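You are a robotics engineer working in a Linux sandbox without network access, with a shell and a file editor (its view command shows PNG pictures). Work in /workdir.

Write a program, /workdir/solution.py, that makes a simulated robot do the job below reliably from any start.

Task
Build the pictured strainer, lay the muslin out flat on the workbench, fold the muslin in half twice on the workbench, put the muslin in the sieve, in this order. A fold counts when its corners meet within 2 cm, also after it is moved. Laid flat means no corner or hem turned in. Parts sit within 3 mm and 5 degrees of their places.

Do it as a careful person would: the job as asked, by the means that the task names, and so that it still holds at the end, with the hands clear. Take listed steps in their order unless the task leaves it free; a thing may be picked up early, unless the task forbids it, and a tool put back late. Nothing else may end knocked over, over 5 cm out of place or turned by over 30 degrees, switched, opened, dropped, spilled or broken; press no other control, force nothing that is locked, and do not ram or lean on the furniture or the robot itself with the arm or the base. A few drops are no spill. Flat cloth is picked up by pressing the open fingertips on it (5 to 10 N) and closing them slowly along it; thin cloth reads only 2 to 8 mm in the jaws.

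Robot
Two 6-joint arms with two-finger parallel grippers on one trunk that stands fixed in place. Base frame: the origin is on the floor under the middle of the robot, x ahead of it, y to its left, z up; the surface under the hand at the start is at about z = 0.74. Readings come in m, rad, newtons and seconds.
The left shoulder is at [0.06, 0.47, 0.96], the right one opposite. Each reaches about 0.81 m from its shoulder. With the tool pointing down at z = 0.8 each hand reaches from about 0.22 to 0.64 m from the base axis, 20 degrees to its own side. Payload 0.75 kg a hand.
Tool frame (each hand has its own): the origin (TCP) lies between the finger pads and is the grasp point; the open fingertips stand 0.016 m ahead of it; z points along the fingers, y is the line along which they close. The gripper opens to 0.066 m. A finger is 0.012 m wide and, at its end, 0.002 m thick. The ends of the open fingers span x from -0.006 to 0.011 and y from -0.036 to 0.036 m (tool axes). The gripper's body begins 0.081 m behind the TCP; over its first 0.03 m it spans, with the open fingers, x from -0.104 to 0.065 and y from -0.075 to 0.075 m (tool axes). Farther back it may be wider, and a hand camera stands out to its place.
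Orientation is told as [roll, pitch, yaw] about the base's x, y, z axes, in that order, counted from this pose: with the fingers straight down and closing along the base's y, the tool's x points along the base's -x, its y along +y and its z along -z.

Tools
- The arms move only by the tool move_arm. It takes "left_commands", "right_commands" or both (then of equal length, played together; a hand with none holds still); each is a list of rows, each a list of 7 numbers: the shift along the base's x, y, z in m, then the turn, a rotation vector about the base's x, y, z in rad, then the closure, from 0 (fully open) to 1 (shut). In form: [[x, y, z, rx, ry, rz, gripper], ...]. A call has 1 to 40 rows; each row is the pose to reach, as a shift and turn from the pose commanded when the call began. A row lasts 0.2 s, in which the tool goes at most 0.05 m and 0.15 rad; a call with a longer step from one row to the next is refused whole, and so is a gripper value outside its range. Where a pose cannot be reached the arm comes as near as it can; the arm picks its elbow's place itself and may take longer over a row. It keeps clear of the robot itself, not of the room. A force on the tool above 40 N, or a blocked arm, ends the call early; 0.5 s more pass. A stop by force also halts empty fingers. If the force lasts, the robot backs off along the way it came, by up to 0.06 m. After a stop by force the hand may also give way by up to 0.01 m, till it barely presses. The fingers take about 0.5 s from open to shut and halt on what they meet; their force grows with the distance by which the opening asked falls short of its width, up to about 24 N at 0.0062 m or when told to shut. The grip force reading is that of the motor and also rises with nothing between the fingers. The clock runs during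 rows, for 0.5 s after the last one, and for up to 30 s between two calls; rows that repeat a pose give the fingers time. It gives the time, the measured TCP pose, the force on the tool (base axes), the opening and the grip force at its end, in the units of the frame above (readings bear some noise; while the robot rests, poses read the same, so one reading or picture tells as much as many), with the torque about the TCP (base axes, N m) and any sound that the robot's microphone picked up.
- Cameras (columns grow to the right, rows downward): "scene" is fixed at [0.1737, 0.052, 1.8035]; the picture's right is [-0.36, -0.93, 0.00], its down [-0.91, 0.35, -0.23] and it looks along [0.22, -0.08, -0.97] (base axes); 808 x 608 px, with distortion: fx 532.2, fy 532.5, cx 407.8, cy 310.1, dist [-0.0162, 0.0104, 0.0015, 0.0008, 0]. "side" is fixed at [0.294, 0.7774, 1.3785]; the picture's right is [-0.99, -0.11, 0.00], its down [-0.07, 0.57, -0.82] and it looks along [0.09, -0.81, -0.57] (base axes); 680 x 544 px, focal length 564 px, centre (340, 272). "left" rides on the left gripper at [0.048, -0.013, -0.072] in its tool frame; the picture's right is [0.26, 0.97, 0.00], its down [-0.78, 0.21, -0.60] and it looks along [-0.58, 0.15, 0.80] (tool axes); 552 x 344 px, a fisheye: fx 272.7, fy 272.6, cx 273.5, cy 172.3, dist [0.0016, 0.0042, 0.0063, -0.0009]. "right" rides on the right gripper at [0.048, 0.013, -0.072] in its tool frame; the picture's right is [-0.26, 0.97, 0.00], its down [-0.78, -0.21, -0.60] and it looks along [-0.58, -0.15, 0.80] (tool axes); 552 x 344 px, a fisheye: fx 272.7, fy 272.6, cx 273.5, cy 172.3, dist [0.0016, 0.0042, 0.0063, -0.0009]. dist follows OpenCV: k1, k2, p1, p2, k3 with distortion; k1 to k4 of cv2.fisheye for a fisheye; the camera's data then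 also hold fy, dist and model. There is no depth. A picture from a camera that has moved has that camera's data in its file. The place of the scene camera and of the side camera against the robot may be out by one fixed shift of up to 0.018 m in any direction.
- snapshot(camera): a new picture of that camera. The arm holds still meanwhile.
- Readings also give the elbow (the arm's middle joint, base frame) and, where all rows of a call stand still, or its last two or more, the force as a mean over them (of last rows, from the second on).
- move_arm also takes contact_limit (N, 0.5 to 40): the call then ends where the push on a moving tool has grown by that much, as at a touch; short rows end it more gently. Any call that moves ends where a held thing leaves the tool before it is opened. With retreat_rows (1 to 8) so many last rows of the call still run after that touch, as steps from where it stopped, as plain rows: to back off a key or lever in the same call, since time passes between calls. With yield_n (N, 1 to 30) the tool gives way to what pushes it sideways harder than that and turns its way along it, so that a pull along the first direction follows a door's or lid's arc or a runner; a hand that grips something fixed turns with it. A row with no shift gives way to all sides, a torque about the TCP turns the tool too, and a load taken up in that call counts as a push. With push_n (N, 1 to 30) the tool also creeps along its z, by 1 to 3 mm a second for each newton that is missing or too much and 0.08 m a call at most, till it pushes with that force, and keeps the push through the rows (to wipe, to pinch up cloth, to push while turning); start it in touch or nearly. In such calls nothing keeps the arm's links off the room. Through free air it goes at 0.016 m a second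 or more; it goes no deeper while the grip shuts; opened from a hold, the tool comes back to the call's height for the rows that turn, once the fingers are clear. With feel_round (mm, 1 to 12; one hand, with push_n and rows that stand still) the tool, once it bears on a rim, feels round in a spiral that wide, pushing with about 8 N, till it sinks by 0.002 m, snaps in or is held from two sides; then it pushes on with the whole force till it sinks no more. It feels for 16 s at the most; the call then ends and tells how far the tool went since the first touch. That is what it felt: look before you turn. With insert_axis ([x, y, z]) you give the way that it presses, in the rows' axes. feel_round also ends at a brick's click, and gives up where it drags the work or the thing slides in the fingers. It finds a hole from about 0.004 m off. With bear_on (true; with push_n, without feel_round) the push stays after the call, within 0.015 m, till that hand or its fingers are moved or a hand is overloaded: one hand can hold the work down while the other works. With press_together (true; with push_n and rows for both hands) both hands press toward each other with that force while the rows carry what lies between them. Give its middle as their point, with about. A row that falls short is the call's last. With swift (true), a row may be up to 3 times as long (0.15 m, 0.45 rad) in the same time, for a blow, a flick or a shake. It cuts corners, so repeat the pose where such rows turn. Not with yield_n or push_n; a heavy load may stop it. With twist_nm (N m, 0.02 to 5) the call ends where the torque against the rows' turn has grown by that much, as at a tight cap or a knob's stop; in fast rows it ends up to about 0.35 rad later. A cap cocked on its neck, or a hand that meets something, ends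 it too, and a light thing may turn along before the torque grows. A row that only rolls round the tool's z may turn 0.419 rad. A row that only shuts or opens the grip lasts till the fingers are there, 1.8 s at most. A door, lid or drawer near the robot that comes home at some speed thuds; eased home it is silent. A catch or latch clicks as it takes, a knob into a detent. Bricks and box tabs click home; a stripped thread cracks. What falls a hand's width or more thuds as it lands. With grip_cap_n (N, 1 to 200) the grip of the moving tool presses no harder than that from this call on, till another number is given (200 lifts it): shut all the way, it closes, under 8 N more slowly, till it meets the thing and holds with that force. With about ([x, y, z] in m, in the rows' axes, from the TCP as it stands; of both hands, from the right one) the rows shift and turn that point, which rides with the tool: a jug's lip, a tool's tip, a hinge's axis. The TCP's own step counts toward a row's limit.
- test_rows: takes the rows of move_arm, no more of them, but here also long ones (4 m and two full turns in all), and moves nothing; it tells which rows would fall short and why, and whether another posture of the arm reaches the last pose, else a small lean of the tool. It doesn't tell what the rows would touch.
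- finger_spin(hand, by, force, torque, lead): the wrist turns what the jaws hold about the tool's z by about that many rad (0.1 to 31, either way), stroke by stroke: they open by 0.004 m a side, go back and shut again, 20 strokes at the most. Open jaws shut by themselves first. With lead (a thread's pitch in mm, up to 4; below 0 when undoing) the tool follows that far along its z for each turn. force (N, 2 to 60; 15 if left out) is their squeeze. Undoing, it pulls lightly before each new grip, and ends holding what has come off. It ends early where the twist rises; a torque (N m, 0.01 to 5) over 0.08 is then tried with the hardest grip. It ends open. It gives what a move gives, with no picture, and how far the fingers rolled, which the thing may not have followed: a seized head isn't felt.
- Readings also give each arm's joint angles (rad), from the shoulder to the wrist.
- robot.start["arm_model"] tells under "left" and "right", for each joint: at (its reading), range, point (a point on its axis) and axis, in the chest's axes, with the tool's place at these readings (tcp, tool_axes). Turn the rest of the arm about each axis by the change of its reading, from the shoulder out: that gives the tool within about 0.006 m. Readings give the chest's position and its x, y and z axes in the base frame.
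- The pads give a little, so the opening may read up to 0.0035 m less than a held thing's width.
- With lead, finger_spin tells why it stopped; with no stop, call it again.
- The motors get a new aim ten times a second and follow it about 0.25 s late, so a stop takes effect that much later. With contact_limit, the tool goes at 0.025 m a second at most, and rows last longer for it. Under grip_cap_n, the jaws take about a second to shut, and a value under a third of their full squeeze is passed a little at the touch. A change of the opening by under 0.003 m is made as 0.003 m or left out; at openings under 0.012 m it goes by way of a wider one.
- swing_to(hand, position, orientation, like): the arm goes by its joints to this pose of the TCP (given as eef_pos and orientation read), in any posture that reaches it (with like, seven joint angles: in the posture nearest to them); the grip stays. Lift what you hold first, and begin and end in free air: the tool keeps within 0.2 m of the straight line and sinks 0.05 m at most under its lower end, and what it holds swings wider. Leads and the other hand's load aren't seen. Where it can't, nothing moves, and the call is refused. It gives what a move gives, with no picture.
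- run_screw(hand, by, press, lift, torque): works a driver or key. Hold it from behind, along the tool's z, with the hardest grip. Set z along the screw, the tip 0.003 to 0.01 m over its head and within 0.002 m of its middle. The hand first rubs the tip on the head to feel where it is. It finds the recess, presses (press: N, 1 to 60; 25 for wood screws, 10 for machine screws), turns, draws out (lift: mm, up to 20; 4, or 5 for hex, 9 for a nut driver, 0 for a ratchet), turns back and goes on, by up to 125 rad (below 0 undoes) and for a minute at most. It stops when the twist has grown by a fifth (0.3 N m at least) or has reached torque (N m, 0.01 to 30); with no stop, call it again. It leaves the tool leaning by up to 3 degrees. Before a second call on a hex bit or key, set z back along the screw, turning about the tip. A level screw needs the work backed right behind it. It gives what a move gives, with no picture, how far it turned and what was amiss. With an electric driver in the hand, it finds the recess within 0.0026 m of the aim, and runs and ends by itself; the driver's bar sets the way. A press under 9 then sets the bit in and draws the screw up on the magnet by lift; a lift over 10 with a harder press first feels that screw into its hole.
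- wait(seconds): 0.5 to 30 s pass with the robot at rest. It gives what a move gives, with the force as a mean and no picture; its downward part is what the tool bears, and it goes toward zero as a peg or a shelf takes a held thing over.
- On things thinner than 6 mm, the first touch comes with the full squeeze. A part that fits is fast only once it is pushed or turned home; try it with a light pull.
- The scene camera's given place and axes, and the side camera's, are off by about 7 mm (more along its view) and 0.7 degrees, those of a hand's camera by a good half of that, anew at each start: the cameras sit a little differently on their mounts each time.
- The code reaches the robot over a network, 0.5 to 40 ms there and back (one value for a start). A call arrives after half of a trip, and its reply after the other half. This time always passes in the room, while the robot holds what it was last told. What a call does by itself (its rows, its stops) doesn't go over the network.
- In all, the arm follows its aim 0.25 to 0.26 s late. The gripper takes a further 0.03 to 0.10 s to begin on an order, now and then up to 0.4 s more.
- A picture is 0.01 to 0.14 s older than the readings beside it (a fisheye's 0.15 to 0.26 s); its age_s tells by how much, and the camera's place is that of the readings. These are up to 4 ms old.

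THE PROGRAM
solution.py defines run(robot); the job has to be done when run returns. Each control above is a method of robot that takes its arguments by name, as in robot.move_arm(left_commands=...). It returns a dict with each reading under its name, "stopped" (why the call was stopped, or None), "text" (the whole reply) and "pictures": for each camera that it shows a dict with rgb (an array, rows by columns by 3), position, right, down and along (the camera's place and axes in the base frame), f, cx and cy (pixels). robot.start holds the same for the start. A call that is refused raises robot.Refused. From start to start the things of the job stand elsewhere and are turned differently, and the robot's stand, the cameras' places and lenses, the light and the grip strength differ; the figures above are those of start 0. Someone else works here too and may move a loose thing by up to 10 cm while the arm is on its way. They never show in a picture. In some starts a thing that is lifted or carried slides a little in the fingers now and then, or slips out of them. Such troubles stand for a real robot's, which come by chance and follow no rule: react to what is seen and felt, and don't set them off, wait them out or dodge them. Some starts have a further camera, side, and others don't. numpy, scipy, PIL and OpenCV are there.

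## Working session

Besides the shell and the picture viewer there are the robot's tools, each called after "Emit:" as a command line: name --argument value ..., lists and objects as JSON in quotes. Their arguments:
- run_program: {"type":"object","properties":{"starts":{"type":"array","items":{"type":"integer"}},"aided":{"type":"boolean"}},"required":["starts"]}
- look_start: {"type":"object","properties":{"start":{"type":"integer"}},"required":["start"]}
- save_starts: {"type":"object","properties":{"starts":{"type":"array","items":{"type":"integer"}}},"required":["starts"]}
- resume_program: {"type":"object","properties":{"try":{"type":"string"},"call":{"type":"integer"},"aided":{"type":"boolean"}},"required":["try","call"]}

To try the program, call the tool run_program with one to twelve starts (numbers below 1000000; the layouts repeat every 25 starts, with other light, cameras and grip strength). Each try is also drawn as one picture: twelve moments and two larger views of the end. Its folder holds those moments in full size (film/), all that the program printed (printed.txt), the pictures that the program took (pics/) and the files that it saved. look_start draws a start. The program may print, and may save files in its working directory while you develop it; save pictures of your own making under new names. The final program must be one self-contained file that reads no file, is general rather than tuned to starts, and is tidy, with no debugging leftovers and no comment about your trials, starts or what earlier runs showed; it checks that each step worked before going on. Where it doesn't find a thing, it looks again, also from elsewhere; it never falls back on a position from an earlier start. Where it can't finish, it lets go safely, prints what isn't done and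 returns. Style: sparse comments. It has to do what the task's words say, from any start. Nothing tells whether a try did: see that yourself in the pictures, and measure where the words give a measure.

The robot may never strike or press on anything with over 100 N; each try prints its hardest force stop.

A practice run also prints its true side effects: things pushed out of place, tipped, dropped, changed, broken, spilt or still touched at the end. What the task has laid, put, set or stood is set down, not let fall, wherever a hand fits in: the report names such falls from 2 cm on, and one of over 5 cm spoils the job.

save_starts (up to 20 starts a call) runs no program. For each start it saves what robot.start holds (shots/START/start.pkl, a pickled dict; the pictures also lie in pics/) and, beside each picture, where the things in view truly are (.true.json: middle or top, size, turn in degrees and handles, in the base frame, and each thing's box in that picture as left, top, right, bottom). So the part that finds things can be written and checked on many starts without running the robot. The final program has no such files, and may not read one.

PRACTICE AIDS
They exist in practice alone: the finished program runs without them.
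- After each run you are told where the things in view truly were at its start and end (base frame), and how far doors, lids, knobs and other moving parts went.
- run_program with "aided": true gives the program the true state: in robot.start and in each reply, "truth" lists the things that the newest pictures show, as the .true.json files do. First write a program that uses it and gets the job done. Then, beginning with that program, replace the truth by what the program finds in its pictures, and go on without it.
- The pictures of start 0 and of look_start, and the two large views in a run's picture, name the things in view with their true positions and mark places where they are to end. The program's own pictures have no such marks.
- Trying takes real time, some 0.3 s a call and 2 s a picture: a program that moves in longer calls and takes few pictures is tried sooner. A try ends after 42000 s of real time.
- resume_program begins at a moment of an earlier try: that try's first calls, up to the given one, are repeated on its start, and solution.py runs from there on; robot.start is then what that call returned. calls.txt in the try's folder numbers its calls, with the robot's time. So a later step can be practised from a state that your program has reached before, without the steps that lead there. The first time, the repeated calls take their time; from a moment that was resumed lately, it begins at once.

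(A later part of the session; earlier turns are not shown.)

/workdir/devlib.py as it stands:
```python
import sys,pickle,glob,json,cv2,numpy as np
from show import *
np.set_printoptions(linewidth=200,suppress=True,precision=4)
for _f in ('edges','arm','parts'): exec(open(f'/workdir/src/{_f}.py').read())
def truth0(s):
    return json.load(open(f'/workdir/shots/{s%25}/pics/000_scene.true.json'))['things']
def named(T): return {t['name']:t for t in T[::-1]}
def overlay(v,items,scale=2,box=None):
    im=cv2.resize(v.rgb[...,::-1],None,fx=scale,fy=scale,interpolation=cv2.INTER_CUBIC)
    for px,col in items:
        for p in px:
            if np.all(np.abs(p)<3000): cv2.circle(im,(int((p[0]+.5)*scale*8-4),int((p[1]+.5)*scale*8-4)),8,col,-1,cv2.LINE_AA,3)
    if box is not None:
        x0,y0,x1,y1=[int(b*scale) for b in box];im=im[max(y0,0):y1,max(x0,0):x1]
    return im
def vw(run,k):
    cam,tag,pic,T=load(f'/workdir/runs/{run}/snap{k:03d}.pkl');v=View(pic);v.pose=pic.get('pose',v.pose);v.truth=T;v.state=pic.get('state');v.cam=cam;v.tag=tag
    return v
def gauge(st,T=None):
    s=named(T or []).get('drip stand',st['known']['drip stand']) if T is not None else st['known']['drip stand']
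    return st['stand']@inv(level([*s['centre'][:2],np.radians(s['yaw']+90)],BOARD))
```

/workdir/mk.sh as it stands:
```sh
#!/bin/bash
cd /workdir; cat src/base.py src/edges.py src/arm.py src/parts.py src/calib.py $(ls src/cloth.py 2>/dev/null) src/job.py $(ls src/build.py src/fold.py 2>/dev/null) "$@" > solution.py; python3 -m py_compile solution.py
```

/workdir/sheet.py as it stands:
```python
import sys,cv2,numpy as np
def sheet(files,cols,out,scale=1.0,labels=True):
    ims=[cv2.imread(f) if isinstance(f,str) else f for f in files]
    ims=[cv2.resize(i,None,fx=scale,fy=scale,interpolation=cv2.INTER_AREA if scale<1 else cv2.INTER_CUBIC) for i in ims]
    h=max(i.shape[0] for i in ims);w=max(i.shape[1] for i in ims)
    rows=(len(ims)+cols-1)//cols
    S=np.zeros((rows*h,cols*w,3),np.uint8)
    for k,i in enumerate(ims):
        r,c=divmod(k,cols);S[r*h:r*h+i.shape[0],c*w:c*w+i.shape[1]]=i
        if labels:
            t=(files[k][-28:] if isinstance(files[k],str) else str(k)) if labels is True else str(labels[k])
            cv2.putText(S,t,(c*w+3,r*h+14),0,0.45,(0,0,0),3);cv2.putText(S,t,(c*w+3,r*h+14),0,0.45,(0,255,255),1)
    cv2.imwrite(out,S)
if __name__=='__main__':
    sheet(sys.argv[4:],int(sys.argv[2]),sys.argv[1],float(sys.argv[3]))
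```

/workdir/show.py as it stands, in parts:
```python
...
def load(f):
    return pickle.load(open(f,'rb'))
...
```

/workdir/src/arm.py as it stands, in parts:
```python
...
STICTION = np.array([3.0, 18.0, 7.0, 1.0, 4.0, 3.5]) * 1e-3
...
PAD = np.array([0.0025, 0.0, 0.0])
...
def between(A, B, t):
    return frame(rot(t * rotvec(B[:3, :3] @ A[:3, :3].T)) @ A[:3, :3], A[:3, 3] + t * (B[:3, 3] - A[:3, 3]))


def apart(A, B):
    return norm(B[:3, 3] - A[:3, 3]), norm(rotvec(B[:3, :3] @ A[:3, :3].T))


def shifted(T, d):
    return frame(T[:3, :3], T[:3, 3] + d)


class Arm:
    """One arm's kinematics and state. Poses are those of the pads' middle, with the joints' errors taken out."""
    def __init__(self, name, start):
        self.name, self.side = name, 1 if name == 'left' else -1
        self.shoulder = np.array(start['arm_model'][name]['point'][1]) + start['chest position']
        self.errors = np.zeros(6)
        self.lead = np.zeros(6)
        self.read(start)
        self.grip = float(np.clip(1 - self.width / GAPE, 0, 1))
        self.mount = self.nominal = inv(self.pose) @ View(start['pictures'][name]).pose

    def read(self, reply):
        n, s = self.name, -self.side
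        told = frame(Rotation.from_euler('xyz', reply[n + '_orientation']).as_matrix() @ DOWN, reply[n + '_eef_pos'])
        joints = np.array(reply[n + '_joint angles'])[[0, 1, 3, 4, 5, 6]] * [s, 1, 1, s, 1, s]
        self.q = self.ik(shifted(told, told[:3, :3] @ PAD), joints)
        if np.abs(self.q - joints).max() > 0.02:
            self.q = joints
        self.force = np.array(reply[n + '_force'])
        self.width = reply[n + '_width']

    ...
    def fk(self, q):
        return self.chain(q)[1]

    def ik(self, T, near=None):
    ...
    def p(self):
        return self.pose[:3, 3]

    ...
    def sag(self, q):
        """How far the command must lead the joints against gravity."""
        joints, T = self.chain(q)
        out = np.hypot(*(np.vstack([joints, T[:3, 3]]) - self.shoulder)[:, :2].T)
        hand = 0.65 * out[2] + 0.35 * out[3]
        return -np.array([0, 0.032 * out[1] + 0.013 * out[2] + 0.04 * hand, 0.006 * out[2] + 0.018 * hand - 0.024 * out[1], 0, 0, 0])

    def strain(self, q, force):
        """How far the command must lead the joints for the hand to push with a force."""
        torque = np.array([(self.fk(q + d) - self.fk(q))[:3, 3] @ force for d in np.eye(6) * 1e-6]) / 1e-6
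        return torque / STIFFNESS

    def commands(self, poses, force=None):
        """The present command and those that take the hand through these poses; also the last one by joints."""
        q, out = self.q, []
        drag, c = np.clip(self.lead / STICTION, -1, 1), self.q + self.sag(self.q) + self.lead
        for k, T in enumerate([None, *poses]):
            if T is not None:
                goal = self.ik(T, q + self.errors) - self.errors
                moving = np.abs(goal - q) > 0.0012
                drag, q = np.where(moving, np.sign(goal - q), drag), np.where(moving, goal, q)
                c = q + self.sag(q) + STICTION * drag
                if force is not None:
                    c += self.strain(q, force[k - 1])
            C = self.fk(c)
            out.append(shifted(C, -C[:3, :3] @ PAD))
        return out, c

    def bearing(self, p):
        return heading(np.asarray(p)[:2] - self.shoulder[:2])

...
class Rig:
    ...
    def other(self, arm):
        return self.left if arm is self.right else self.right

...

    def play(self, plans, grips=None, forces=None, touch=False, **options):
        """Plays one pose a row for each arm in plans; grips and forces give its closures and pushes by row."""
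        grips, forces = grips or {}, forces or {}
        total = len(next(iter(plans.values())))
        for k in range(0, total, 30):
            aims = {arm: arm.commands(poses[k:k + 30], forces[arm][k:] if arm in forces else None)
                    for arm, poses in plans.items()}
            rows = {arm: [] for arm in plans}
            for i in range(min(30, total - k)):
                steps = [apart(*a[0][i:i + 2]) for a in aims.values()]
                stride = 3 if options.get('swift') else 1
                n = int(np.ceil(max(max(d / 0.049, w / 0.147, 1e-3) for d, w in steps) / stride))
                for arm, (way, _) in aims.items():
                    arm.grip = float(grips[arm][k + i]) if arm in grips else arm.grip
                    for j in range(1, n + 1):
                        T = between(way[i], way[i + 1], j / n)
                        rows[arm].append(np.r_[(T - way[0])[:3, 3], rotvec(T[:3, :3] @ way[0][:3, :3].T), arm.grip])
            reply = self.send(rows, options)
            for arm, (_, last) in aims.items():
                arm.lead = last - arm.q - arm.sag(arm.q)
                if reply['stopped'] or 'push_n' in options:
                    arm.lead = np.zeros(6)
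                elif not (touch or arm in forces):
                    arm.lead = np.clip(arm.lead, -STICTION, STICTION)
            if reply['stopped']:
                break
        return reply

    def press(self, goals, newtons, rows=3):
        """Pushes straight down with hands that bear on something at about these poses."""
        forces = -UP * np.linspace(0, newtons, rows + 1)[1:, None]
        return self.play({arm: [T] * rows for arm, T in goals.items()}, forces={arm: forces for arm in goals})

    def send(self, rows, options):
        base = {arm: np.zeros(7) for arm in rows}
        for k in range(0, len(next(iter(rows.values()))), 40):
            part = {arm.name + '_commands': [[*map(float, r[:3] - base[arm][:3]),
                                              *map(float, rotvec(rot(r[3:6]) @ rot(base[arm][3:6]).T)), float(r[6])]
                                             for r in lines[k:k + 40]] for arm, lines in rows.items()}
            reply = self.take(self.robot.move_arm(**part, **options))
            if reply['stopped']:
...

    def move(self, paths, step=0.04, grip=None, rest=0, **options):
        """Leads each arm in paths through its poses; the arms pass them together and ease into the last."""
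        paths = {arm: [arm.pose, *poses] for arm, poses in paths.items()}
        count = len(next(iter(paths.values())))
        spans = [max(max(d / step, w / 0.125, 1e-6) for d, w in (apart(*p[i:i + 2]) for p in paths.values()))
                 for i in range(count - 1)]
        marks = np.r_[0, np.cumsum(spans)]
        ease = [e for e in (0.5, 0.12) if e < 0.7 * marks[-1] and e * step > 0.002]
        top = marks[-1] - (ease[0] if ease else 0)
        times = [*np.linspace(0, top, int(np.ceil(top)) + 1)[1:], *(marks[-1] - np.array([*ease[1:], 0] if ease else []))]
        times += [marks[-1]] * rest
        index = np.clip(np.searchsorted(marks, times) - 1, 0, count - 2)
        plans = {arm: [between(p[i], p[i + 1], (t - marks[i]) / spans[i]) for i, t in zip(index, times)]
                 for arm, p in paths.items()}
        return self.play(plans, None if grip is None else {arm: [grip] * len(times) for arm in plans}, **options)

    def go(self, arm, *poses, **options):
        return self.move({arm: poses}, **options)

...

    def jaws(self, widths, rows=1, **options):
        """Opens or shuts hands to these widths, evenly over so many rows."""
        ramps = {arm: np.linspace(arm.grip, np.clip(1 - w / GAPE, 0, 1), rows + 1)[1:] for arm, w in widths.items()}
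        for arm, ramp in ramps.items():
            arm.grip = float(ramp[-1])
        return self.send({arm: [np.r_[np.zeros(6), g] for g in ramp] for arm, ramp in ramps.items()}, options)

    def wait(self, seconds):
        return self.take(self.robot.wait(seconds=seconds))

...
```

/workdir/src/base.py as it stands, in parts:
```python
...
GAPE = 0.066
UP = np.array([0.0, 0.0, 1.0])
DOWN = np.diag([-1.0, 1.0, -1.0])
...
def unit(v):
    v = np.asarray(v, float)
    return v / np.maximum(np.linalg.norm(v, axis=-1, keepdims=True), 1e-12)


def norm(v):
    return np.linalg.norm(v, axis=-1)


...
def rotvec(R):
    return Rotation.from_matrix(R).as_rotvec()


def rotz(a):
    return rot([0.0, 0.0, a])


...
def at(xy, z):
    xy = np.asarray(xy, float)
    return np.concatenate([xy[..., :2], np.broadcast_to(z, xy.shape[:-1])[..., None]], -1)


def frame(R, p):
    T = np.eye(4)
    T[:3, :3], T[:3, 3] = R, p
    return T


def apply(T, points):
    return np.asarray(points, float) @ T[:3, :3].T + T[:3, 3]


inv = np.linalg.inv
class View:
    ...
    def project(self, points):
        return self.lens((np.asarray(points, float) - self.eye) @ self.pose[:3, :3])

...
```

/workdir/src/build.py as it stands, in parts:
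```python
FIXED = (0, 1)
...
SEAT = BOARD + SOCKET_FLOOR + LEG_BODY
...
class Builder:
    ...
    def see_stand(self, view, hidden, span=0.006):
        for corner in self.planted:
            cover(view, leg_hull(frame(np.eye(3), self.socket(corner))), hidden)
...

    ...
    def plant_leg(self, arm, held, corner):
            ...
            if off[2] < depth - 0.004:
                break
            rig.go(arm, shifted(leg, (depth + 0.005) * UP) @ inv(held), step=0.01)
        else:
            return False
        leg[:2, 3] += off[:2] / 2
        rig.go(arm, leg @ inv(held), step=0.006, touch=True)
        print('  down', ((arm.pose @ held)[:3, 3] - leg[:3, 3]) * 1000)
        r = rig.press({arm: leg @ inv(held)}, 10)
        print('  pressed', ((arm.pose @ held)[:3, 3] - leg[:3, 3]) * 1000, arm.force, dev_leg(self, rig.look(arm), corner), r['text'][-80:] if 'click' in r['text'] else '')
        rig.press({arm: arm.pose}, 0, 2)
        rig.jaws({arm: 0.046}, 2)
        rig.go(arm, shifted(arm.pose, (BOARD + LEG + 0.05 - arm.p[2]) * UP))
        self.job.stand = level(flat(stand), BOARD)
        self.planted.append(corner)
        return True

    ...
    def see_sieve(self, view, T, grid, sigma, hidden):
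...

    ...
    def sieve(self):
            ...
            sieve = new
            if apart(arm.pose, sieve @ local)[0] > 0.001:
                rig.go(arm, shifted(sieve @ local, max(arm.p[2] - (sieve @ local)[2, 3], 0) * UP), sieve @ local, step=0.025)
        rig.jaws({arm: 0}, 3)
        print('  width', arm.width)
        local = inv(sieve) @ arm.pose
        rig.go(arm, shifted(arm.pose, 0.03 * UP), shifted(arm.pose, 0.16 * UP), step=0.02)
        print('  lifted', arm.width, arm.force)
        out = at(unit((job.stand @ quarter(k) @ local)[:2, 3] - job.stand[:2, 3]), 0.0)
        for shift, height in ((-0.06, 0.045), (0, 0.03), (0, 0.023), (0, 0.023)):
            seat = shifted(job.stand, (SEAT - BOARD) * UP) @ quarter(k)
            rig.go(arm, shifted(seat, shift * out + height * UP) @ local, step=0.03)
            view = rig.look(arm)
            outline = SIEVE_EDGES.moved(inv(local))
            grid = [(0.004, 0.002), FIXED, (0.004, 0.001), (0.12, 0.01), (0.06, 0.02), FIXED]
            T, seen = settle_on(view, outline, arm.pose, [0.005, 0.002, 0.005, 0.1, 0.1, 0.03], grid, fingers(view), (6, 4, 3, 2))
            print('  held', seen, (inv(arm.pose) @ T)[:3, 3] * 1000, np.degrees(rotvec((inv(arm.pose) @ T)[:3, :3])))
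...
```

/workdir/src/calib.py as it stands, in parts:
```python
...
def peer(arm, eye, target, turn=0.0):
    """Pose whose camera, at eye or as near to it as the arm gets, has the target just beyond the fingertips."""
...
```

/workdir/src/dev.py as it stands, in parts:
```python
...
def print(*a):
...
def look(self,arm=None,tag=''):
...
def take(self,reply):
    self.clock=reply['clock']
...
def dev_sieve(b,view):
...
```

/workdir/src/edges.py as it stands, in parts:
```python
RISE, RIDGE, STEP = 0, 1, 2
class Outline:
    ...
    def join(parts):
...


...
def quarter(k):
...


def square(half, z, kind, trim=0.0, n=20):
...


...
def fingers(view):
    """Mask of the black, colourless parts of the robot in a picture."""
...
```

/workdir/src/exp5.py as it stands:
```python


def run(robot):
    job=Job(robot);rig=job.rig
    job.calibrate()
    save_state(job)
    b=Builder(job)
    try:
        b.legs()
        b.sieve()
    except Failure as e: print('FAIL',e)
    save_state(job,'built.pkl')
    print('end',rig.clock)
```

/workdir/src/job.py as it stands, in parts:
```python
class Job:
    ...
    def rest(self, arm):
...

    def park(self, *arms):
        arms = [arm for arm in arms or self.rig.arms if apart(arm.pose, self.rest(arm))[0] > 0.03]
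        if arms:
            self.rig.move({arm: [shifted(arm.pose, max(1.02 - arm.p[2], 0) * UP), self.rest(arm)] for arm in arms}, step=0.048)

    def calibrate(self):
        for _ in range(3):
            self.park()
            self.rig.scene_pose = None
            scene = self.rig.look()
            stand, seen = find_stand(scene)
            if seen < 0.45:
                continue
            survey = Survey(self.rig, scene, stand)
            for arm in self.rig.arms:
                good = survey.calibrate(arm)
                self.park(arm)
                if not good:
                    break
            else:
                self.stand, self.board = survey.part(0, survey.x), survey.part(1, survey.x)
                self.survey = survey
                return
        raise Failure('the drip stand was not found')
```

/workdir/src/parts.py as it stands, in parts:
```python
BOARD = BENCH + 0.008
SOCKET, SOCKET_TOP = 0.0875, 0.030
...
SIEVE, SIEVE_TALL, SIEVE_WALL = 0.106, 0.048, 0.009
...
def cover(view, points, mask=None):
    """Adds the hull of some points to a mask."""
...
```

```bash
cd /workdir; cat src/exp3.py; cat t9.py | head -40; python3 t9.py 2>&1 | head -70 | cut -c1-200
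```

```text
def run(robot):
    L,R=Arm(robot,'left'),Arm(robot,'right')
    out=[]
    R.go([0.35,-0.3,1.0],DOWN)
    p=np.array([0.42,-0.25,0.93])
    r=robot.swing_to(hand='right',position=list(p),orientation=[0,0,0.5]);R.read(r);print(r['text'][:50],R.p,r['right_orientation'],r['clock'])
    R.aim=frame(rotz(0.5)@DOWN,p)
    out.append(('swing',R.pose.copy(),R.aim.copy(),R.joints.copy(),R.force.copy()))
    for tag,d in (('z',[0,0,-.004]),('r',[.0034,.002,0]),('t',[-.002,.0034,0])):
        for k in [1,2,3,4,5,6,7,8,7,6,5,4,3,2,1,0]:
            R.go(p+k*np.array(d));out.append((tag,R.pose.copy(),R.aim.copy(),R.joints.copy(),R.force.copy()))
    r=robot.wait(seconds=3);R.read(r);out.append(('wait',R.pose.copy(),R.aim.copy(),R.joints.copy(),R.force.copy()))
    rng=np.random.default_rng(0)
    for k in range(24):
        t=p+rng.uniform(-1,1,3)*[.1,.1,.06];a=R.aim[:3,3].copy()
        R.path([t-unit(t-a)*.02,t-unit(t-a)*.006,t],step=.04);out.append(('rnd',R.pose.copy(),R.aim.copy(),R.joints.copy(),R.force.copy()))
    pickle.dump(out,open('hy.pkl','wb'))
from devlib import *
np.set_printoptions(linewidth=200,suppress=True)
def tone(v,P,r=1):
    px=v.project(np.array(P));im=cv2.blur(v.rgb.astype(np.float32),(3,3));c=np.median(sample(im,px[None])[0],0)+8
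    return np.array([np.log(c[0]/c[1]),np.log(c[2]/c[1]),np.log(c[1])])
rows=[]
for s in range(25):
    st=load(f'shots/{s}/start.pkl');T=named(truth0(s));S=frame(rotz(np.radians(T['drip stand']['yaw']+90)),[*T['drip stand']['centre'][:2],0.748])
    for cam in('scene','left','right'):
        v=View(st['pictures'][cam]);im=cv2.blur(v.rgb.astype(np.float32),(3,3))+8
        f=np.dstack([np.log(im[...,0]/im[...,1]),np.log(im[...,2]/im[...,1]),np.log(im[...,1])]).reshape(-1,3)
        g=f[(f[:,0]<-.13)&(f[:,1]<.05)&(f[:,2]>4.2)];b=np.median(g,0)
        if cam=='scene':
            m=np.array(T['muslin']['centre']);sv=np.array(T['sieve']['centre'])
            P=np.array([[a,b_,0] for a in np.linspace(-.04,.04,7) for b_ in np.linspace(-.04,.04,7)])
            rows.append(np.r_[s,b,tone(v,apply(S,[[a,-.088,.006] for a in np.linspace(-.05,.05,9)]+[[.088,a,.006] for a in np.linspace(-.05,.05,9)]))-b,tone(v,apply(S,P*.5+[-.16,.27,0]))-b,tone(v,sv+P)-b,tone(v,m+P)-b])
print('s bench(3) stand board sieve cloth');print(np.array(rows).round(2))
s bench(3) stand board sieve cloth
[[ 0.   -0.2  -0.14  5.01  0.43 -0.04 -0.52  0.18  0.13 -0.58  0.37 -0.37  0.01  0.23 -0.01  0.1 ]
 [ 1.   -0.14 -0.17  5.09  0.38 -0.08 -0.29  0.34 -0.21 -0.12  0.35 -0.36 -0.01  0.03 -0.01 -0.03]
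 [ 2.   -0.25 -0.08  5.07  0.45 -0.07 -0.52  0.38 -0.26 -0.09  0.26  0.06 -0.52  0.23  0.    0.03]
 [ 3.   -0.17 -0.18  5.03  0.39 -0.01 -0.55  0.35 -0.23 -0.11  0.37 -0.42 -0.05  0.21 -0.02  0.03]
 [ 4.   -0.15 -0.19  4.97  0.42 -0.01 -0.33  0.19  0.14 -0.41  0.36 -0.39  0.03  0.2  -0.01  0.24]
 [ 5.   -0.19 -0.15  4.93  0.38 -0.01 -0.31  0.35 -0.19  0.08  0.36 -0.35  0.07  0.23 -0.01  0.15]
 [ 6.   -0.2  -0.13  5.12  0.37 -0.1  -0.19  0.35 -0.18 -0.17  0.17  0.04 -0.37  0.21 -0.02  0.23]
 [ 7.   -0.19 -0.12  5.24  0.25  0.01 -0.41  0.34 -0.23 -0.15  0.35 -0.37 -0.03  0.21 -0.01  0.2 ]
 [ 8.   -0.19 -0.15  4.99  0.46 -0.08 -0.53  0.18  0.11 -1.06  0.37 -0.4   0.05  0.23  0.07 -0.23]
 [ 9.   -0.16 -0.14  5.13  0.36 -0.03 -0.39  0.16  0.11 -0.61  0.37 -0.38 -0.05  0.22 -0.    0.15]
 [10.   -0.17 -0.16  5.02  0.52 -0.16 -0.73  0.39 -0.28 -0.36  0.37 -0.43 -0.01  0.25  0.    0.19]
 [11.   -0.2  -0.17  4.71  0.35  0.01 -0.37  0.36 -0.18  0.07  0.38 -0.35  0.12  0.22 -0.02  0.21]
 [12.   -0.14 -0.15  5.15  0.17 -0.02 -0.56  0.36 -0.24 -0.15  0.36 -0.4   0.04  0.21 -0.01  0.19]
 [13.   -0.15 -0.18  5.06  0.36 -0.11 -0.32  0.21  0.07 -1.23  0.37 -0.4   0.03  0.22 -0.01  0.2 ]
 [14.   -0.14 -0.19  5.04  0.48 -0.07 -0.4   0.36 -0.18  0.12  0.38 -0.34  0.12  0.24  0.    0.29]
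 [15.   -0.14 -0.2   4.88  0.33 -0.01 -0.36  0.38 -0.19 -0.14  0.39 -0.37  0.05  0.24 -0.    0.4 ]
 [16.   -0.18 -0.16  4.84  0.35 -0.01 -0.31  0.17  0.15 -0.49  0.37 -0.38  0.1   0.22 -0.01  0.26]
 [17.   -0.19 -0.17  4.98  0.41 -0.08 -0.38  0.36 -0.19 -0.1   0.37 -0.36  0.11  0.24 -0.02  0.2 ]
 [18.   -0.2  -0.13  4.98  0.43 -0.06 -0.45  0.36 -0.23 -0.15  0.36 -0.36  0.05  0.22 -0.01  0.15]
 [19.   -0.17 -0.13  4.85  0.46 -0.09 -0.36  0.37 -0.21 -0.42  0.39 -0.4   0.01  0.18  0.11 -0.46]
 [20.   -0.2  -0.13  4.87  0.46 -0.11 -0.25  0.36 -0.26  0.27  0.38 -0.4   0.21  0.23 -0.02  0.26]
 [21.   -0.18 -0.19  4.94  0.45 -0.06 -0.24  0.34 -0.16  0.05  0.36 -0.31  0.11  0.03 -0.01  0.05]
 [22.   -0.15 -0.15  4.89  0.41 -0.04 -0.4   0.36 -0.21 -0.01  0.38 -0.4  -0.02  0.22 -0.    0.23]
 [23.   -0.16 -0.13  5.02  0.3   0.03 -0.49  0.18  0.12 -0.43  0.37 -0.35  0.03  0.22  0.05 -0.51]
 [24.   -0.18 -0.13  4.94  0.48 -0.09 -0.37  0.24  0.1  -0.62  0.38 -0.39  0.05  0.23 -0.01 -0.2 ]]
```

```bash
cd /workdir; cat > t8.py <<'E'
from devlib import *
for s in (1,19):
    st=load(f'shots/{s}/start.pkl');A=Arm('right',st);out=load(f'runs/007_start{s}/hy.pkl');prev=None;L=[]
    for tag,pose,aim,q,F in out:
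        q=np.array(q)[[0,1,3,4,5,6]];q=A.ik(shifted(pose,pose[:3,:3]@PAD),q);c=A.ik(shifted(aim,aim[:3,:3]@PAD),q)
        d=(q-prev)*1000 if prev is not None else q*0;prev=q
        L.append((tag,d,(c-q-A.sag(q))*1000))
    for tags in(('z',),('r',),('t','wait'),('rnd',)):
        for j in((0,) if 't' in tags else (1,2) if tags!=('rnd',) else (0,1,2,4)):
            print(s,tags[0],j,' '.join(f'{d[j]:.0f}:{l[j]:.1f}' for t,d,l in L if t in tags))
E
python3 t8.py
```

```text
1 z 1 9:22.0 3:23.8 5:24.1 4:25.1 5:25.3 9:21.3 7:20.1 2:23.4 1:16.5 -0:11.2 -0:6.1 -0:1.2 0:-4.2 0:-9.4 0:-14.1 -3:-15.7
1 z 2 -3:2.0 -0:9.5 8:8.8 6:9.8 8:8.5 3:12.3 3:15.4 10:11.7 -1:7.0 1:-0.5 -4:-2.8 -5:-4.0 -7:-4.1 -8:-3.4 -8:-3.0 -7:-3.7
1 r 1 0:-3.7 -0:9.1 0:21.5 12:22.6 13:22.8 14:21.3 11:22.8 9:26.4 2:11.9 0:-1.2 -0:-13.5 -11:-15.1 -11:-16.4 -14:-15.6 -14:-14.7 -12:-15.6
1 r 2 -11:-11.2 -20:-10.2 -21:-8.2 -27:-0.7 -18:-1.5 -21:-0.2 -21:0.8 -14:-5.5 6:8.8 17:11.2 23:7.3 17:9.5 18:10.8 18:12.0 21:9.9 18:10.6
1 t 0 8:4.0 9:4.1 9:4.3 10:3.8 8:5.3 8:7.0 12:4.2 8:5.4 -1:-3.0 -11:-1.4 -9:-1.3 -8:-2.9 -9:-2.9 -10:-2.3 -10:-2.0 -8:-3.2 0:-3.2
1 rnd 0 -125:-4.9 390:3.5 -205:-3.1 -41:-6.3 -281:-4.2 485:6.0 -201:-5.0 152:2.8 -249:-2.0 35:1.9 -48:-1.8 44:0.9 185:3.1 -77:0.6 -155:0.6 -97:-0.8 431:9.5 -29:0.6 -335:0.7 -53:1.4 55:6.8 8:6.5 358:2.5 -76:-2.5
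1 rnd 1 47:22.3 -211:-12.8 263:22.6 294:28.1 -322:-19.4 -101:-10.0 -20:-7.3 -96:-14.4 89:22.1 363:35.7 -181:-13.5 2:16.0 -19:-15.6 -129:-15.2 4:20.7 116:26.3 -213:-10.8 159:26.3 -230:-14.1 306:24.6 -186:-16.0 1:10.9 73:20.9 -215:-14.9
1 rnd 2 66:16.3 6:-10.4 -285:-2.1 -281:-2.5 304:7.4 219:-0.5 250:1.8 -124:-4.4 -314:-6.6 -446:-14.7 570:8.2 -110:-7.9 -177:-5.0 427:12.6 -77:-0.3 -273:-9.1 283:5.5 29:2.0 212:4.2 -325:-1.7 315:13.8 -275:-3.8 4:-0.1 100:11.3
1 rnd 4 -150:-11.6 245:7.0 -10:0.7 -3:-9.0 31:9.2 -115:0.7 -239:2.7 235:1.4 193:2.6 83:4.0 -359:-5.9 87:2.8 227:1.6 -311:-7.8 43:-0.8 159:3.6 -53:3.2 -211:-5.4 39:6.5 1:-1.3 -102:-9.7 258:0.8 -78:-10.3 122:2.2
19 z 1 6:25.1 4:25.8 5:26.1 5:26.2 4:27.7 10:22.9 6:22.6 4:24.4 -0:19.3 -1:14.9 0:9.3 0:4.0 -1:0.2 3:-7.4 -2:-9.8 -1:-12.9
19 z 2 -3:0.3 4:3.6 9:1.7 1:7.4 10:4.0 0:10.2 5:11.1 8:9.4 1:2.1 1:-5.5 -8:-4.1 -4:-6.9 -5:-9.1 -12:-4.2 -4:-7.1 -6:-8.5
19 r 1 -1:0.1 0:12.1 1:23.2 13:23.4 11:25.2 14:24.4 11:26.5 13:26.9 -0:14.3 0:1.2 -1:-10.2 -12:-10.7 -15:-8.4 -10:-11.0 -13:-10.4 -10:-12.9
19 r 2 -19:-7.4 -20:-5.6 -17:-7.2 -19:-7.2 -19:-7.8 -23:-4.9 -17:-8.0 -21:-7.3 6:7.0 21:6.3 19:6.4 20:6.1 19:6.0 17:8.1 21:5.4 15:8.6
19 t 0 5:6.1 10:5.0 11:3.2 10:2.8 10:2.3 10:1.4 8:2.3 7:4.1 -4:-1.5 -8:-2.8 -8:-3.7 -10:-3.2 -9:-3.3 -12:-0.6 -10:0.5 -6:-2.5 -1:-1.4
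19 rnd 0 -123:-4.9 392:1.6 -206:-4.5 -46:-2.7 -276:-5.9 485:4.1 -201:-6.8 149:3.6 -249:-1.8 34:3.2 -46:-2.4 40:3.7 189:2.1 -76:-1.4 -154:-2.5 -99:-1.9 437:3.1 -31:-4.3 -334:-4.5 -52:-4.7 54:1.7 4:5.2 353:5.9 -75:-0.2
19 rnd 1 47:25.0 -210:-10.4 266:21.9 285:35.6 -320:-13.0 -110:5.2 -5:-7.3 -98:-12.6 88:25.4 374:28.6 -190:-12.3 -1:20.9 -24:-6.1 -123:-11.8 4:24.4 123:23.8 -215:-11.0 162:22.9 -234:-13.1 306:25.3 -183:-17.4 -4:14.5 76:21.6 -214:-15.1
19 rnd 2 73:4.8 -7:-9.6 -286:-0.1 -267:-14.5 296:3.1 219:-4.3 242:6.3 -114:-10.0 -320:-6.1 -451:-9.7 578:5.8 -116:-4.4 -171:-8.5 434:2.1 -84:-3.2 -281:-3.6 288:6.5 26:6.9 212:9.3 -316:-4.9 313:12.8 -278:-2.4 5:-0.5 102:8.6
19 rnd 4 -158:0.9 258:6.5 -11:1.5 -18:7.4 47:10.2 -118:5.3 -226:-5.7 218:10.1 201:2.7 78:9.2 -359:-0.8 90:4.4 228:2.2 -321:2.1 50:2.3 161:4.9 -52:4.3 -215:-0.5 46:4.5 -8:5.2 -101:-4.2 261:2.9 -82:-4.6 122:8.1
```

```bash
cd /workdir; python3 - <<'E'
from devlib import *
ims=[];lab=[]
for run in('010_start0','010_start3'):
    n=len(glob.glob(f'runs/{run}/snap*.pkl'));vs=[(k,vw(run,k)) for k in range(n-17,n+1)]
    hs=[(k,v) for k,v in vs if v.cam=='left' and v.tag=='sieve']
    for k,v in (hs[0],hs[2],hs[-1]): ims.append(v.rgb[...,::-1].copy());lab.append(f'{k} {v.cam} {v.tag}')
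    ss=[(k,v) for k,v in vs if v.cam=='side']
    if ss:
        k,v=ss[-1];c=v.project(load(f'runs/{run}/state.pkl')['stand'][:3,3]+[0,0,.08]).astype(int)
        side=cv2.resize(v.rgb[max(c[1]-86,0):c[1]+86,max(c[0]-138,0):c[0]+138,::-1],(552,344),interpolation=cv2.INTER_CUBIC)
        print(run,'side');cv2.imwrite(f'v/side_{run}.png',side)
sheet(ims,3,'v/a.png',0.9,lab)
E
```

```text
010_start0 side
010_start3 side
```

View /workdir/v/a.png

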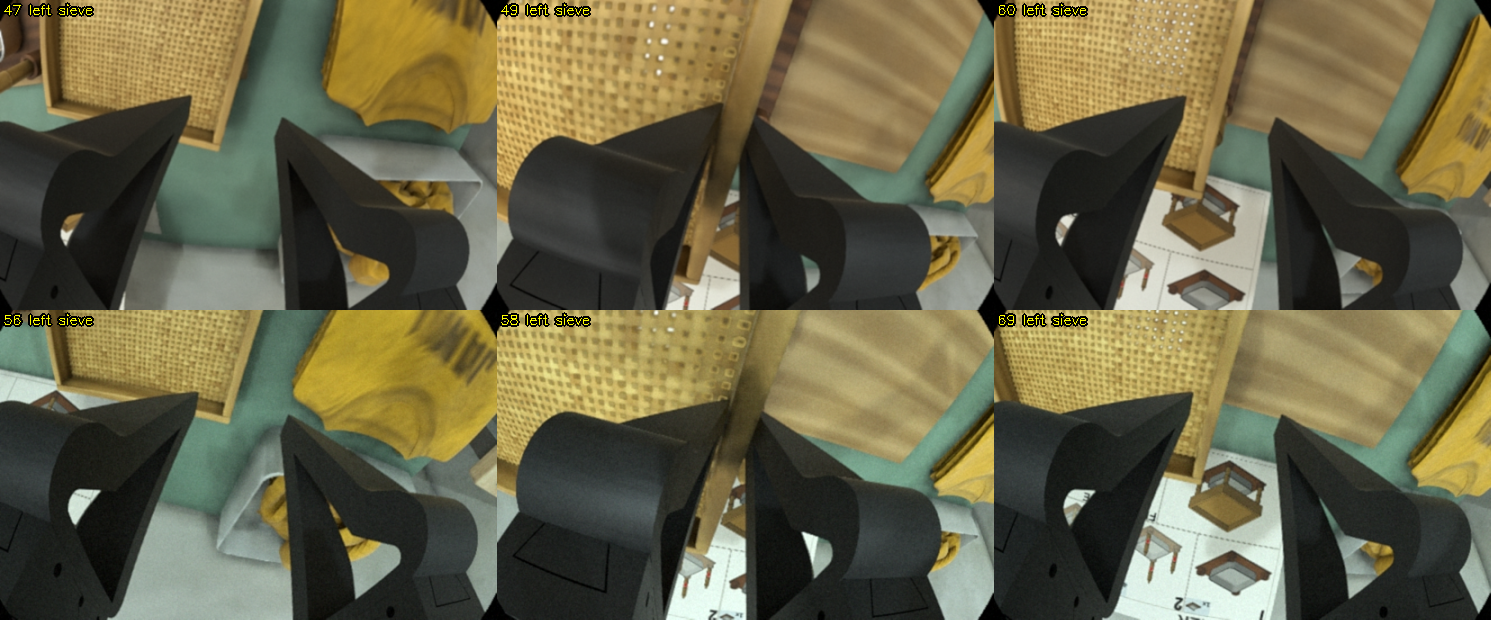

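```bash
cd /workdir; python3 - <<'E'
import cv2
from sheet import sheet
a=cv2.imread('shots/0/pics/000_left.png');print(a.shape)
im=cv2.imread('start0/pics/000_scene.png')
sheet(['v/side_010_start0.png','v/side_010_start3.png',cv2.resize(im[60:230,170:400],(552,400),interpolation=cv2.INTER_CUBIC)],3,'v/a.png',0.9,False)
E
```

```text
(344, 552, 3)
```

View /workdir/v/a.png

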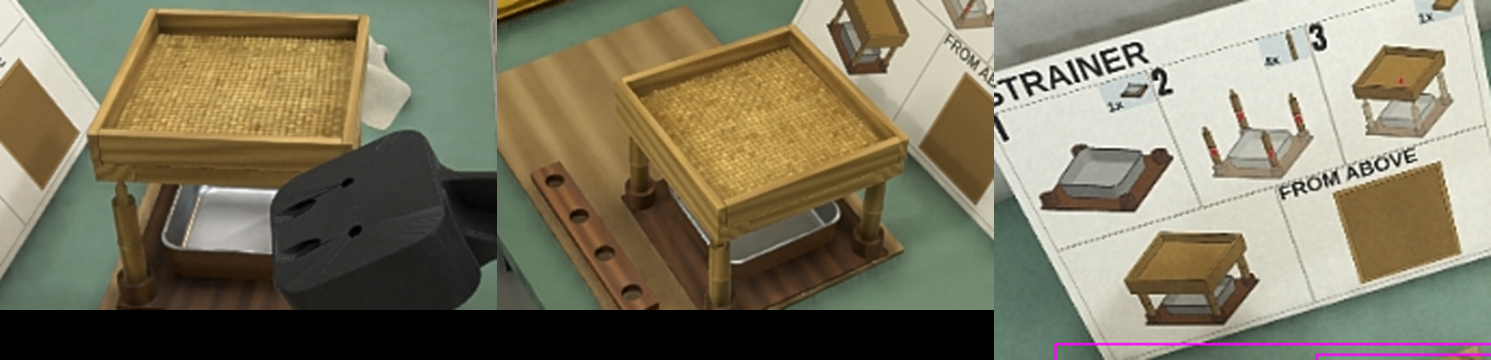

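```bash
cd /workdir; python3 - <<'E'
s=open('src/arm.py').read()
s=s.replace("        self.lead = np.zeros(6)\n        self.read(start)\n","        self.read(start)\n        self.aim, self.synced = self.told, False\n        self.bias, self.stiction, self.drag = np.array([0, 0.005, 0.002, 0, 0.001, 0]), STICTION.copy(), np.zeros(6)\n")
s=s.replace("told = frame(Rotation","self.told = told = frame(Rotation")
old=s[s.index("    def commands(self"):s.index("    def bearing(self, p):")]
new='''    def commands(self, poses, forces=None):
        """What to command so that the hand passes through these poses; also the joints' last goals and directions."""
        q, drag, out = self.q, np.zeros(6), []
        lead = self.ik(shifted(self.aim, self.aim[:3, :3] @ PAD), q) - q - self.sag(q) - self.bias
        lead = np.clip(lead, -self.stiction, self.stiction)
        for k, T in enumerate(poses):
            goal = self.ik(T, q + self.errors) - self.errors
            moving = np.abs(goal - q) > 0.001
            drag, q = np.where(moving, np.sign(goal - q), drag), np.where(moving, goal, q)
            c = q + self.sag(q) + self.bias + np.where(drag == 0, lead, self.stiction * drag)
            C = self.fk(c if forces is None else c + self.strain(q, forces[k]))
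            out.append(shifted(C, -C[:3, :3] @ PAD))
        return out, q, drag

    def learn(self, start, goal, drag):
        """Updates the friction model from where the joints came to rest in free air."""
        miss = np.clip(goal - self.q, -0.6 * STICTION - 0.002, 0.6 * STICTION + 0.002) * (drag != 0)
        turned = (drag * self.drag < 0) * np.where(np.abs(goal - start) < 0.06, 0.45, 0.25)
        self.stiction = np.clip(self.stiction + turned * drag * miss, 0.4 * STICTION, 1.7 * STICTION)
        self.bias = np.clip(self.bias + (0.85 - turned) * miss, -0.01 - STICTION, 0.01 + STICTION)

'''
s=s.replace(old,new)
old=s[s.index("    def play(self"):s.index("    def move(self")]
new='''    def play(self, plans, grips=None, forces=None, touch=False, **options):
        """Plays one pose a row for each arm in plans; grips and forces give its closures and pushes by row."""
        grips, forces = grips or {}, forces or {}
        aims = {arm: arm.commands(poses, forces.get(arm)) for arm, poses in plans.items()}
        ways = {arm: [arm.aim, *aims[arm][0]] for arm in plans}
        starts = {arm: arm.q for arm in plans}
        rows = {arm: [] for arm in plans}
        for i in range(len(next(iter(plans.values())))):
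            steps = [apart(*way[i:i + 2]) for way in ways.values()]
            n = int(np.ceil(max(max(d / 0.049, w / 0.147, 1e-3) for d, w in steps) / (3 if options.get('swift') else 1)))
            for arm, way in ways.items():
                grip = grips[arm][i] if arm in grips else arm.grip
                rows[arm] += [(between(way[i], way[i + 1], j / n), grip) for j in range(1, n + 1)]
        reply = self.send(rows, options)
        for arm, (_, goal, drag) in aims.items():
            if not (touch or arm in forces or reply['stopped']):
                arm.learn(starts[arm], goal, drag)
            arm.drag = np.where(drag == 0, arm.drag, drag)
        return reply

    def send(self, rows, options):
        for k in range(0, len(next(iter(rows.values()))), 40):
            part = {arm.name + '_commands': [[*map(float, (T - arm.aim)[:3, 3]), *map(float, rotvec(T[:3, :3] @ arm.aim[:3, :3].T)),
                                              float(grip)] for T, grip in way[k:k + 40]] for arm, way in rows.items()}
            reply = self.take(self.robot.move_arm(**part, **options))
            for arm, way in rows.items():
                arm.aim, arm.grip = way[k:k + 40][-1]
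                if reply['stopped']:
                    arm.aim, arm.synced = arm.told, False
            if reply['stopped']:
                break
        return reply

    def swing(self, arm, T):
        """Goes to a pose by an absolute command, so that the commanded pose is known again."""
        aim = arm.commands([T])[0][0]
        q = arm.ik(T) * [-arm.side, 1, 1, -arm.side, 1, -arm.side]
        angles = Rotation.from_matrix(aim[:3, :3] @ DOWN).as_euler('xyz')
        self.take(self.robot.swing_to(hand=arm.name, position=aim[:3, 3].tolist(), orientation=angles.tolist(),
                                      like=np.insert(q, 2, 0.0).tolist()))
        arm.aim, arm.synced = aim, True

    def press(self, goals, newtons, rows=3):
        """Pushes straight down with hands that bear on something at about these poses."""
        forces = -UP * np.linspace(0, newtons, rows + 1)[1:, None]
        return self.play({arm: [T] * rows for arm, T in goals.items()}, forces={arm: forces for arm in goals})

'''
s=s.replace(old,new)
old=s[s.index("    def jaws(self"):s.index("    def wait(self")]
new='''    def jaws(self, widths, rows=1, **options):
        """Opens or shuts hands to these widths, evenly over so many rows."""
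        ramps = {arm: np.linspace(arm.grip, np.clip(1 - w / GAPE, 0, 1), rows + 1)[1:] for arm, w in widths.items()}
        return self.send({arm: [(arm.aim, g) for g in ramp] for arm, ramp in ramps.items()}, options)

'''
s=s.replace(old,new)
open('src/arm.py','w').write(s)

s=open('src/job.py').read()
old=s[s.index("    def park(self"):s.index("    def calibrate")]
new='''    def park(self, *arms):
        arms = [arm for arm in arms or self.rig.arms if apart(arm.pose, self.rest(arm))[0] > 0.03 or not arm.synced]
        paths = {arm: [shifted(arm.pose, max(1.0 - arm.p[2], 0) * UP), self.rest(arm)] for arm in arms if arm.synced or arm.p[2] < 0.97}
        if paths:
            self.rig.move(paths, step=0.048)
        for arm in arms:
            if not arm.synced:
                self.rig.swing(arm, self.rest(arm))

'''
s=s.replace(old,new)
open('src/job.py','w').write(s)

s=open('src/build.py').read()
old=s[s.index("        out = at(unit((job.stand @ quarter(k)"):]
new='''        watcher = rig.other(arm)
        post = peer(watcher, apply(job.stand, [-0.26, 0.2 * watcher.side, 0.26]), apply(job.stand, [0, 0, 0.07]))
        seat = shifted(job.stand, (SEAT - BOARD) * UP) @ quarter(k)
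        rig.move({arm: [shifted(seat, 0.05 * UP) @ local], watcher: [post]}, step=0.04)

        def watch(span, held=True):
            view = rig.look(watcher)
            guess = arm.pose @ inv(local) if held else seat
            hidden = fingers(view)
            T, seen = self.see_sieve(view, guess, [(span, 0.002)] * 3 + [(3 * span, 0.015)] * 2 + [FIXED], [0.005] * 3 + [0.03] * 3, hidden)
            box = apply(T, np.vstack([square(SIEVE, z, STEP).points for z in (0, SIEVE_TALL)]))
            stand, sure = self.see_stand(view, cover(view, box, hidden), span)
            E = inv(stand @ frame(rotz(k * np.pi / 2), (SEAT - BOARD) * UP)) @ T
            print('  watch', view.number, round(seen, 2), round(sure, 2), 'off', E[:3, 3] * 1000, np.degrees(rotvec(E[:3, :3])), dev_sieve(self, view))
            return T, T @ inv(E), apply(E, [[a * SOCKET, b * SOCKET, 0] for a in (-1, 1) for b in (-1, 1)]) - [[a * SOCKET, b * SOCKET, 0] for a in (-1, 1) for b in (-1, 1)]

        for attempt in range(5):
            for i in range(4):
                T, seat, off = watch(0.01 if attempt + i == 0 else 0.004)
                local = inv(T) @ arm.pose
                if norm(off[:, :2]).max() < 0.002 and np.ptp(off[:, 2]) < 0.004 and off[:, 2].max() < 0.03:
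                    break
                rig.go(arm, shifted(seat, (0.032 if i == 0 and attempt == 0 else 0.025) * UP) @ local, step=0.01)
            rig.go(arm, shifted(seat, 0.005 * UP) @ local, step=0.005, touch=True)
            T, seat, off = watch(0.008)
            if off[:, 2].max() < 0.013:
                break
            rig.go(arm, shifted(seat, 0.03 * UP) @ local, step=0.01)
        local = inv(T) @ arm.pose
        rig.go(arm, shifted(seat, -0.002 * UP) @ local, step=0.005, touch=True)
        watch(0.004)
        rig.press({arm: arm.pose}, 0, 1)
        rig.jaws({arm: 0.036}, 2)
        rig.go(arm, shifted(arm.pose, 0.08 * UP))
        watch(0.006, False)
        job.park()
        print('  end', dev_sieve(self, rig.look()))
        side(rig)
'''
s=s.replace(old,new)
s=s.replace("""        r = rig.press({arm: leg @ inv(held)}, 10)""","""        r = rig.press({arm: leg @ inv(held)}, 4)""")
open('src/build.py','w').write(s)
E
./mk.sh src/dev.py src/exp5.py; cat > lg.sh <<'E'
#!/bin/bash
python3 - "$@" <<'P'
import sys,re
for f in sys.argv[1:]:
    print('==',f)
    for l in open(f'/workdir/runs/{f}/log.txt'):
        l=re.sub(r'-?\d+\.\d+(e-?\d+)?',lambda m:('%.2f'%float(m[0]) if abs(float(m[0]))<1 else '%.1f'%float(m[0])).rstrip('0').rstrip('.').replace('-0.','-.').replace('0.','.',1 if abs(float(m[0]))<1 else 0),l)
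        print(re.sub(r' +',' ',re.sub(r"array|np.float64|[(),']",'',l)).replace('[ ','[').replace(' ]',']').rstrip()[:200])
P
E
chmod +x lg.sh
```

```text
(no output)
```

Emit:
run_program --starts '[0,3]' --aided true

```text
start 0: the program ran to its end; ended at 204 s after 185 calls; force stops 0; side effects: none; picture: runs/011_start0/film.png
truly, at the start (base frame, m): bamboo leg middle [0.314, 0.178, 0.81], turned 91.0 degrees; bamboo leg middle [0.315, 0.118, 0.81], turned 91.0 degrees; bamboo leg middle [0.317, 0.058, 0.81], turned 91.0 degrees; bamboo leg middle [0.318, -0.002, 0.81], turned 91.0 degrees; sieve middle [0.529, 0.282, 0.772], turned -100.0 degrees; muslin middle [0.435, -0.242, 0.758], its own corners [[0.53, -0.269, 0.742], [0.497, -0.192, 0.741], [0.368, -0.155, 0.742], [0.414, -0.341, 0.741]], 26% lying open; workbench top [0.593, -0.23, 0.74], turned 91.0 degrees; sieve top [0.529, 0.282, 0.772], turned 80.0 degrees; parts board middle [0.44, 0.151, 0.75], turned -89.0 degrees; drip stand middle [0.478, 0.032, 0.771], turned -89.0 degrees; basket middle [0.384, -0.605, 0.765], turned -89.0 degrees
truly, at the end (base frame, m): bamboo leg middle [0.49, 0.14, 0.764], turned 62.0 degrees; bamboo leg middle [0.389, 0.118, 0.816], turned 98.0 degrees; bamboo leg middle [0.394, -0.058, 0.816], turned 79.0 degrees; sieve middle [0.48, 0.034, 0.883], turned -88.0 degrees; muslin middle [0.435, -0.242, 0.758], its own corners [[0.53, -0.269, 0.742], [0.497, -0.192, 0.741], [0.368, -0.155, 0.742], [0.414, -0.341, 0.741]], 26% lying open; workbench top [0.593, -0.23, 0.74], turned 91.0 degrees; sieve top [0.48, 0.034, 0.883], turned 92.0 degrees; basket middle [0.384, -0.605, 0.765], turned -89.0 degrees; folded yellow t-shirt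 middle [0.437, 0.602, 0.769], turned -87.0 degrees; folded yellow t-shirt middle [0.454, 0.608, 0.749], turned -90.0 degrees

start 3: the program ran to its end; ended at 215 s after 205 calls; force stops 0; side effects: none; picture: runs/011_start3/film.png
truly, at the start (base frame, m): bamboo leg middle [0.389, 0.159, 0.81], turned 90.0 degrees; bamboo leg middle [0.389, 0.099, 0.81], turned 90.0 degrees; bamboo leg middle [0.39, 0.039, 0.81], turned 90.0 degrees; bamboo leg middle [0.39, -0.021, 0.81], turned 90.0 degrees; sieve middle [0.617, 0.281, 0.772], turned -86.0 degrees; muslin middle [0.439, -0.291, 0.76], its own corners [[0.523, -0.286, 0.746], [0.464, -0.236, 0.741], [0.362, -0.235, 0.741], [0.435, -0.39, 0.741]], 22% lying open; workbench top [0.66, -0.255, 0.74], turned 90.0 degrees; sieve top [0.617, 0.281, 0.772], turned 94.0 degrees; parts board middle [0.514, 0.13, 0.75], turned -90.0 degrees; drip stand middle [0.55, 0.01, 0.771], turned -90.0 degrees; basket middle [0.442, -0.626, 0.765], turned -90.0 degrees
truly, at the end (base frame, m): bamboo leg middle [0.461, 0.098, 0.817], turned 96.0 degrees; bamboo leg middle [0.461, -0.079, 0.817], turned 77.0 degrees; bamboo leg middle [0.636, -0.078, 0.817], turned 68.0 degrees; sieve middle [0.562, 0.016, 0.903], turned -91.0 degrees; muslin middle [0.439, -0.291, 0.76], its own corners [[0.523, -0.286, 0.746], [0.464, -0.236, 0.741], [0.362, -0.235, 0.741], [0.435, -0.39, 0.741]], 22% lying open; workbench top [0.66, -0.255, 0.74], turned 90.0 degrees; sieve top [0.562, 0.016, 0.903], turned 89.0 degrees; basket middle [0.442, -0.626, 0.765], turned -90.0 degrees; folded yellow t-shirt middle [0.521, 0.581, 0.769], turned -89.0 degrees
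```

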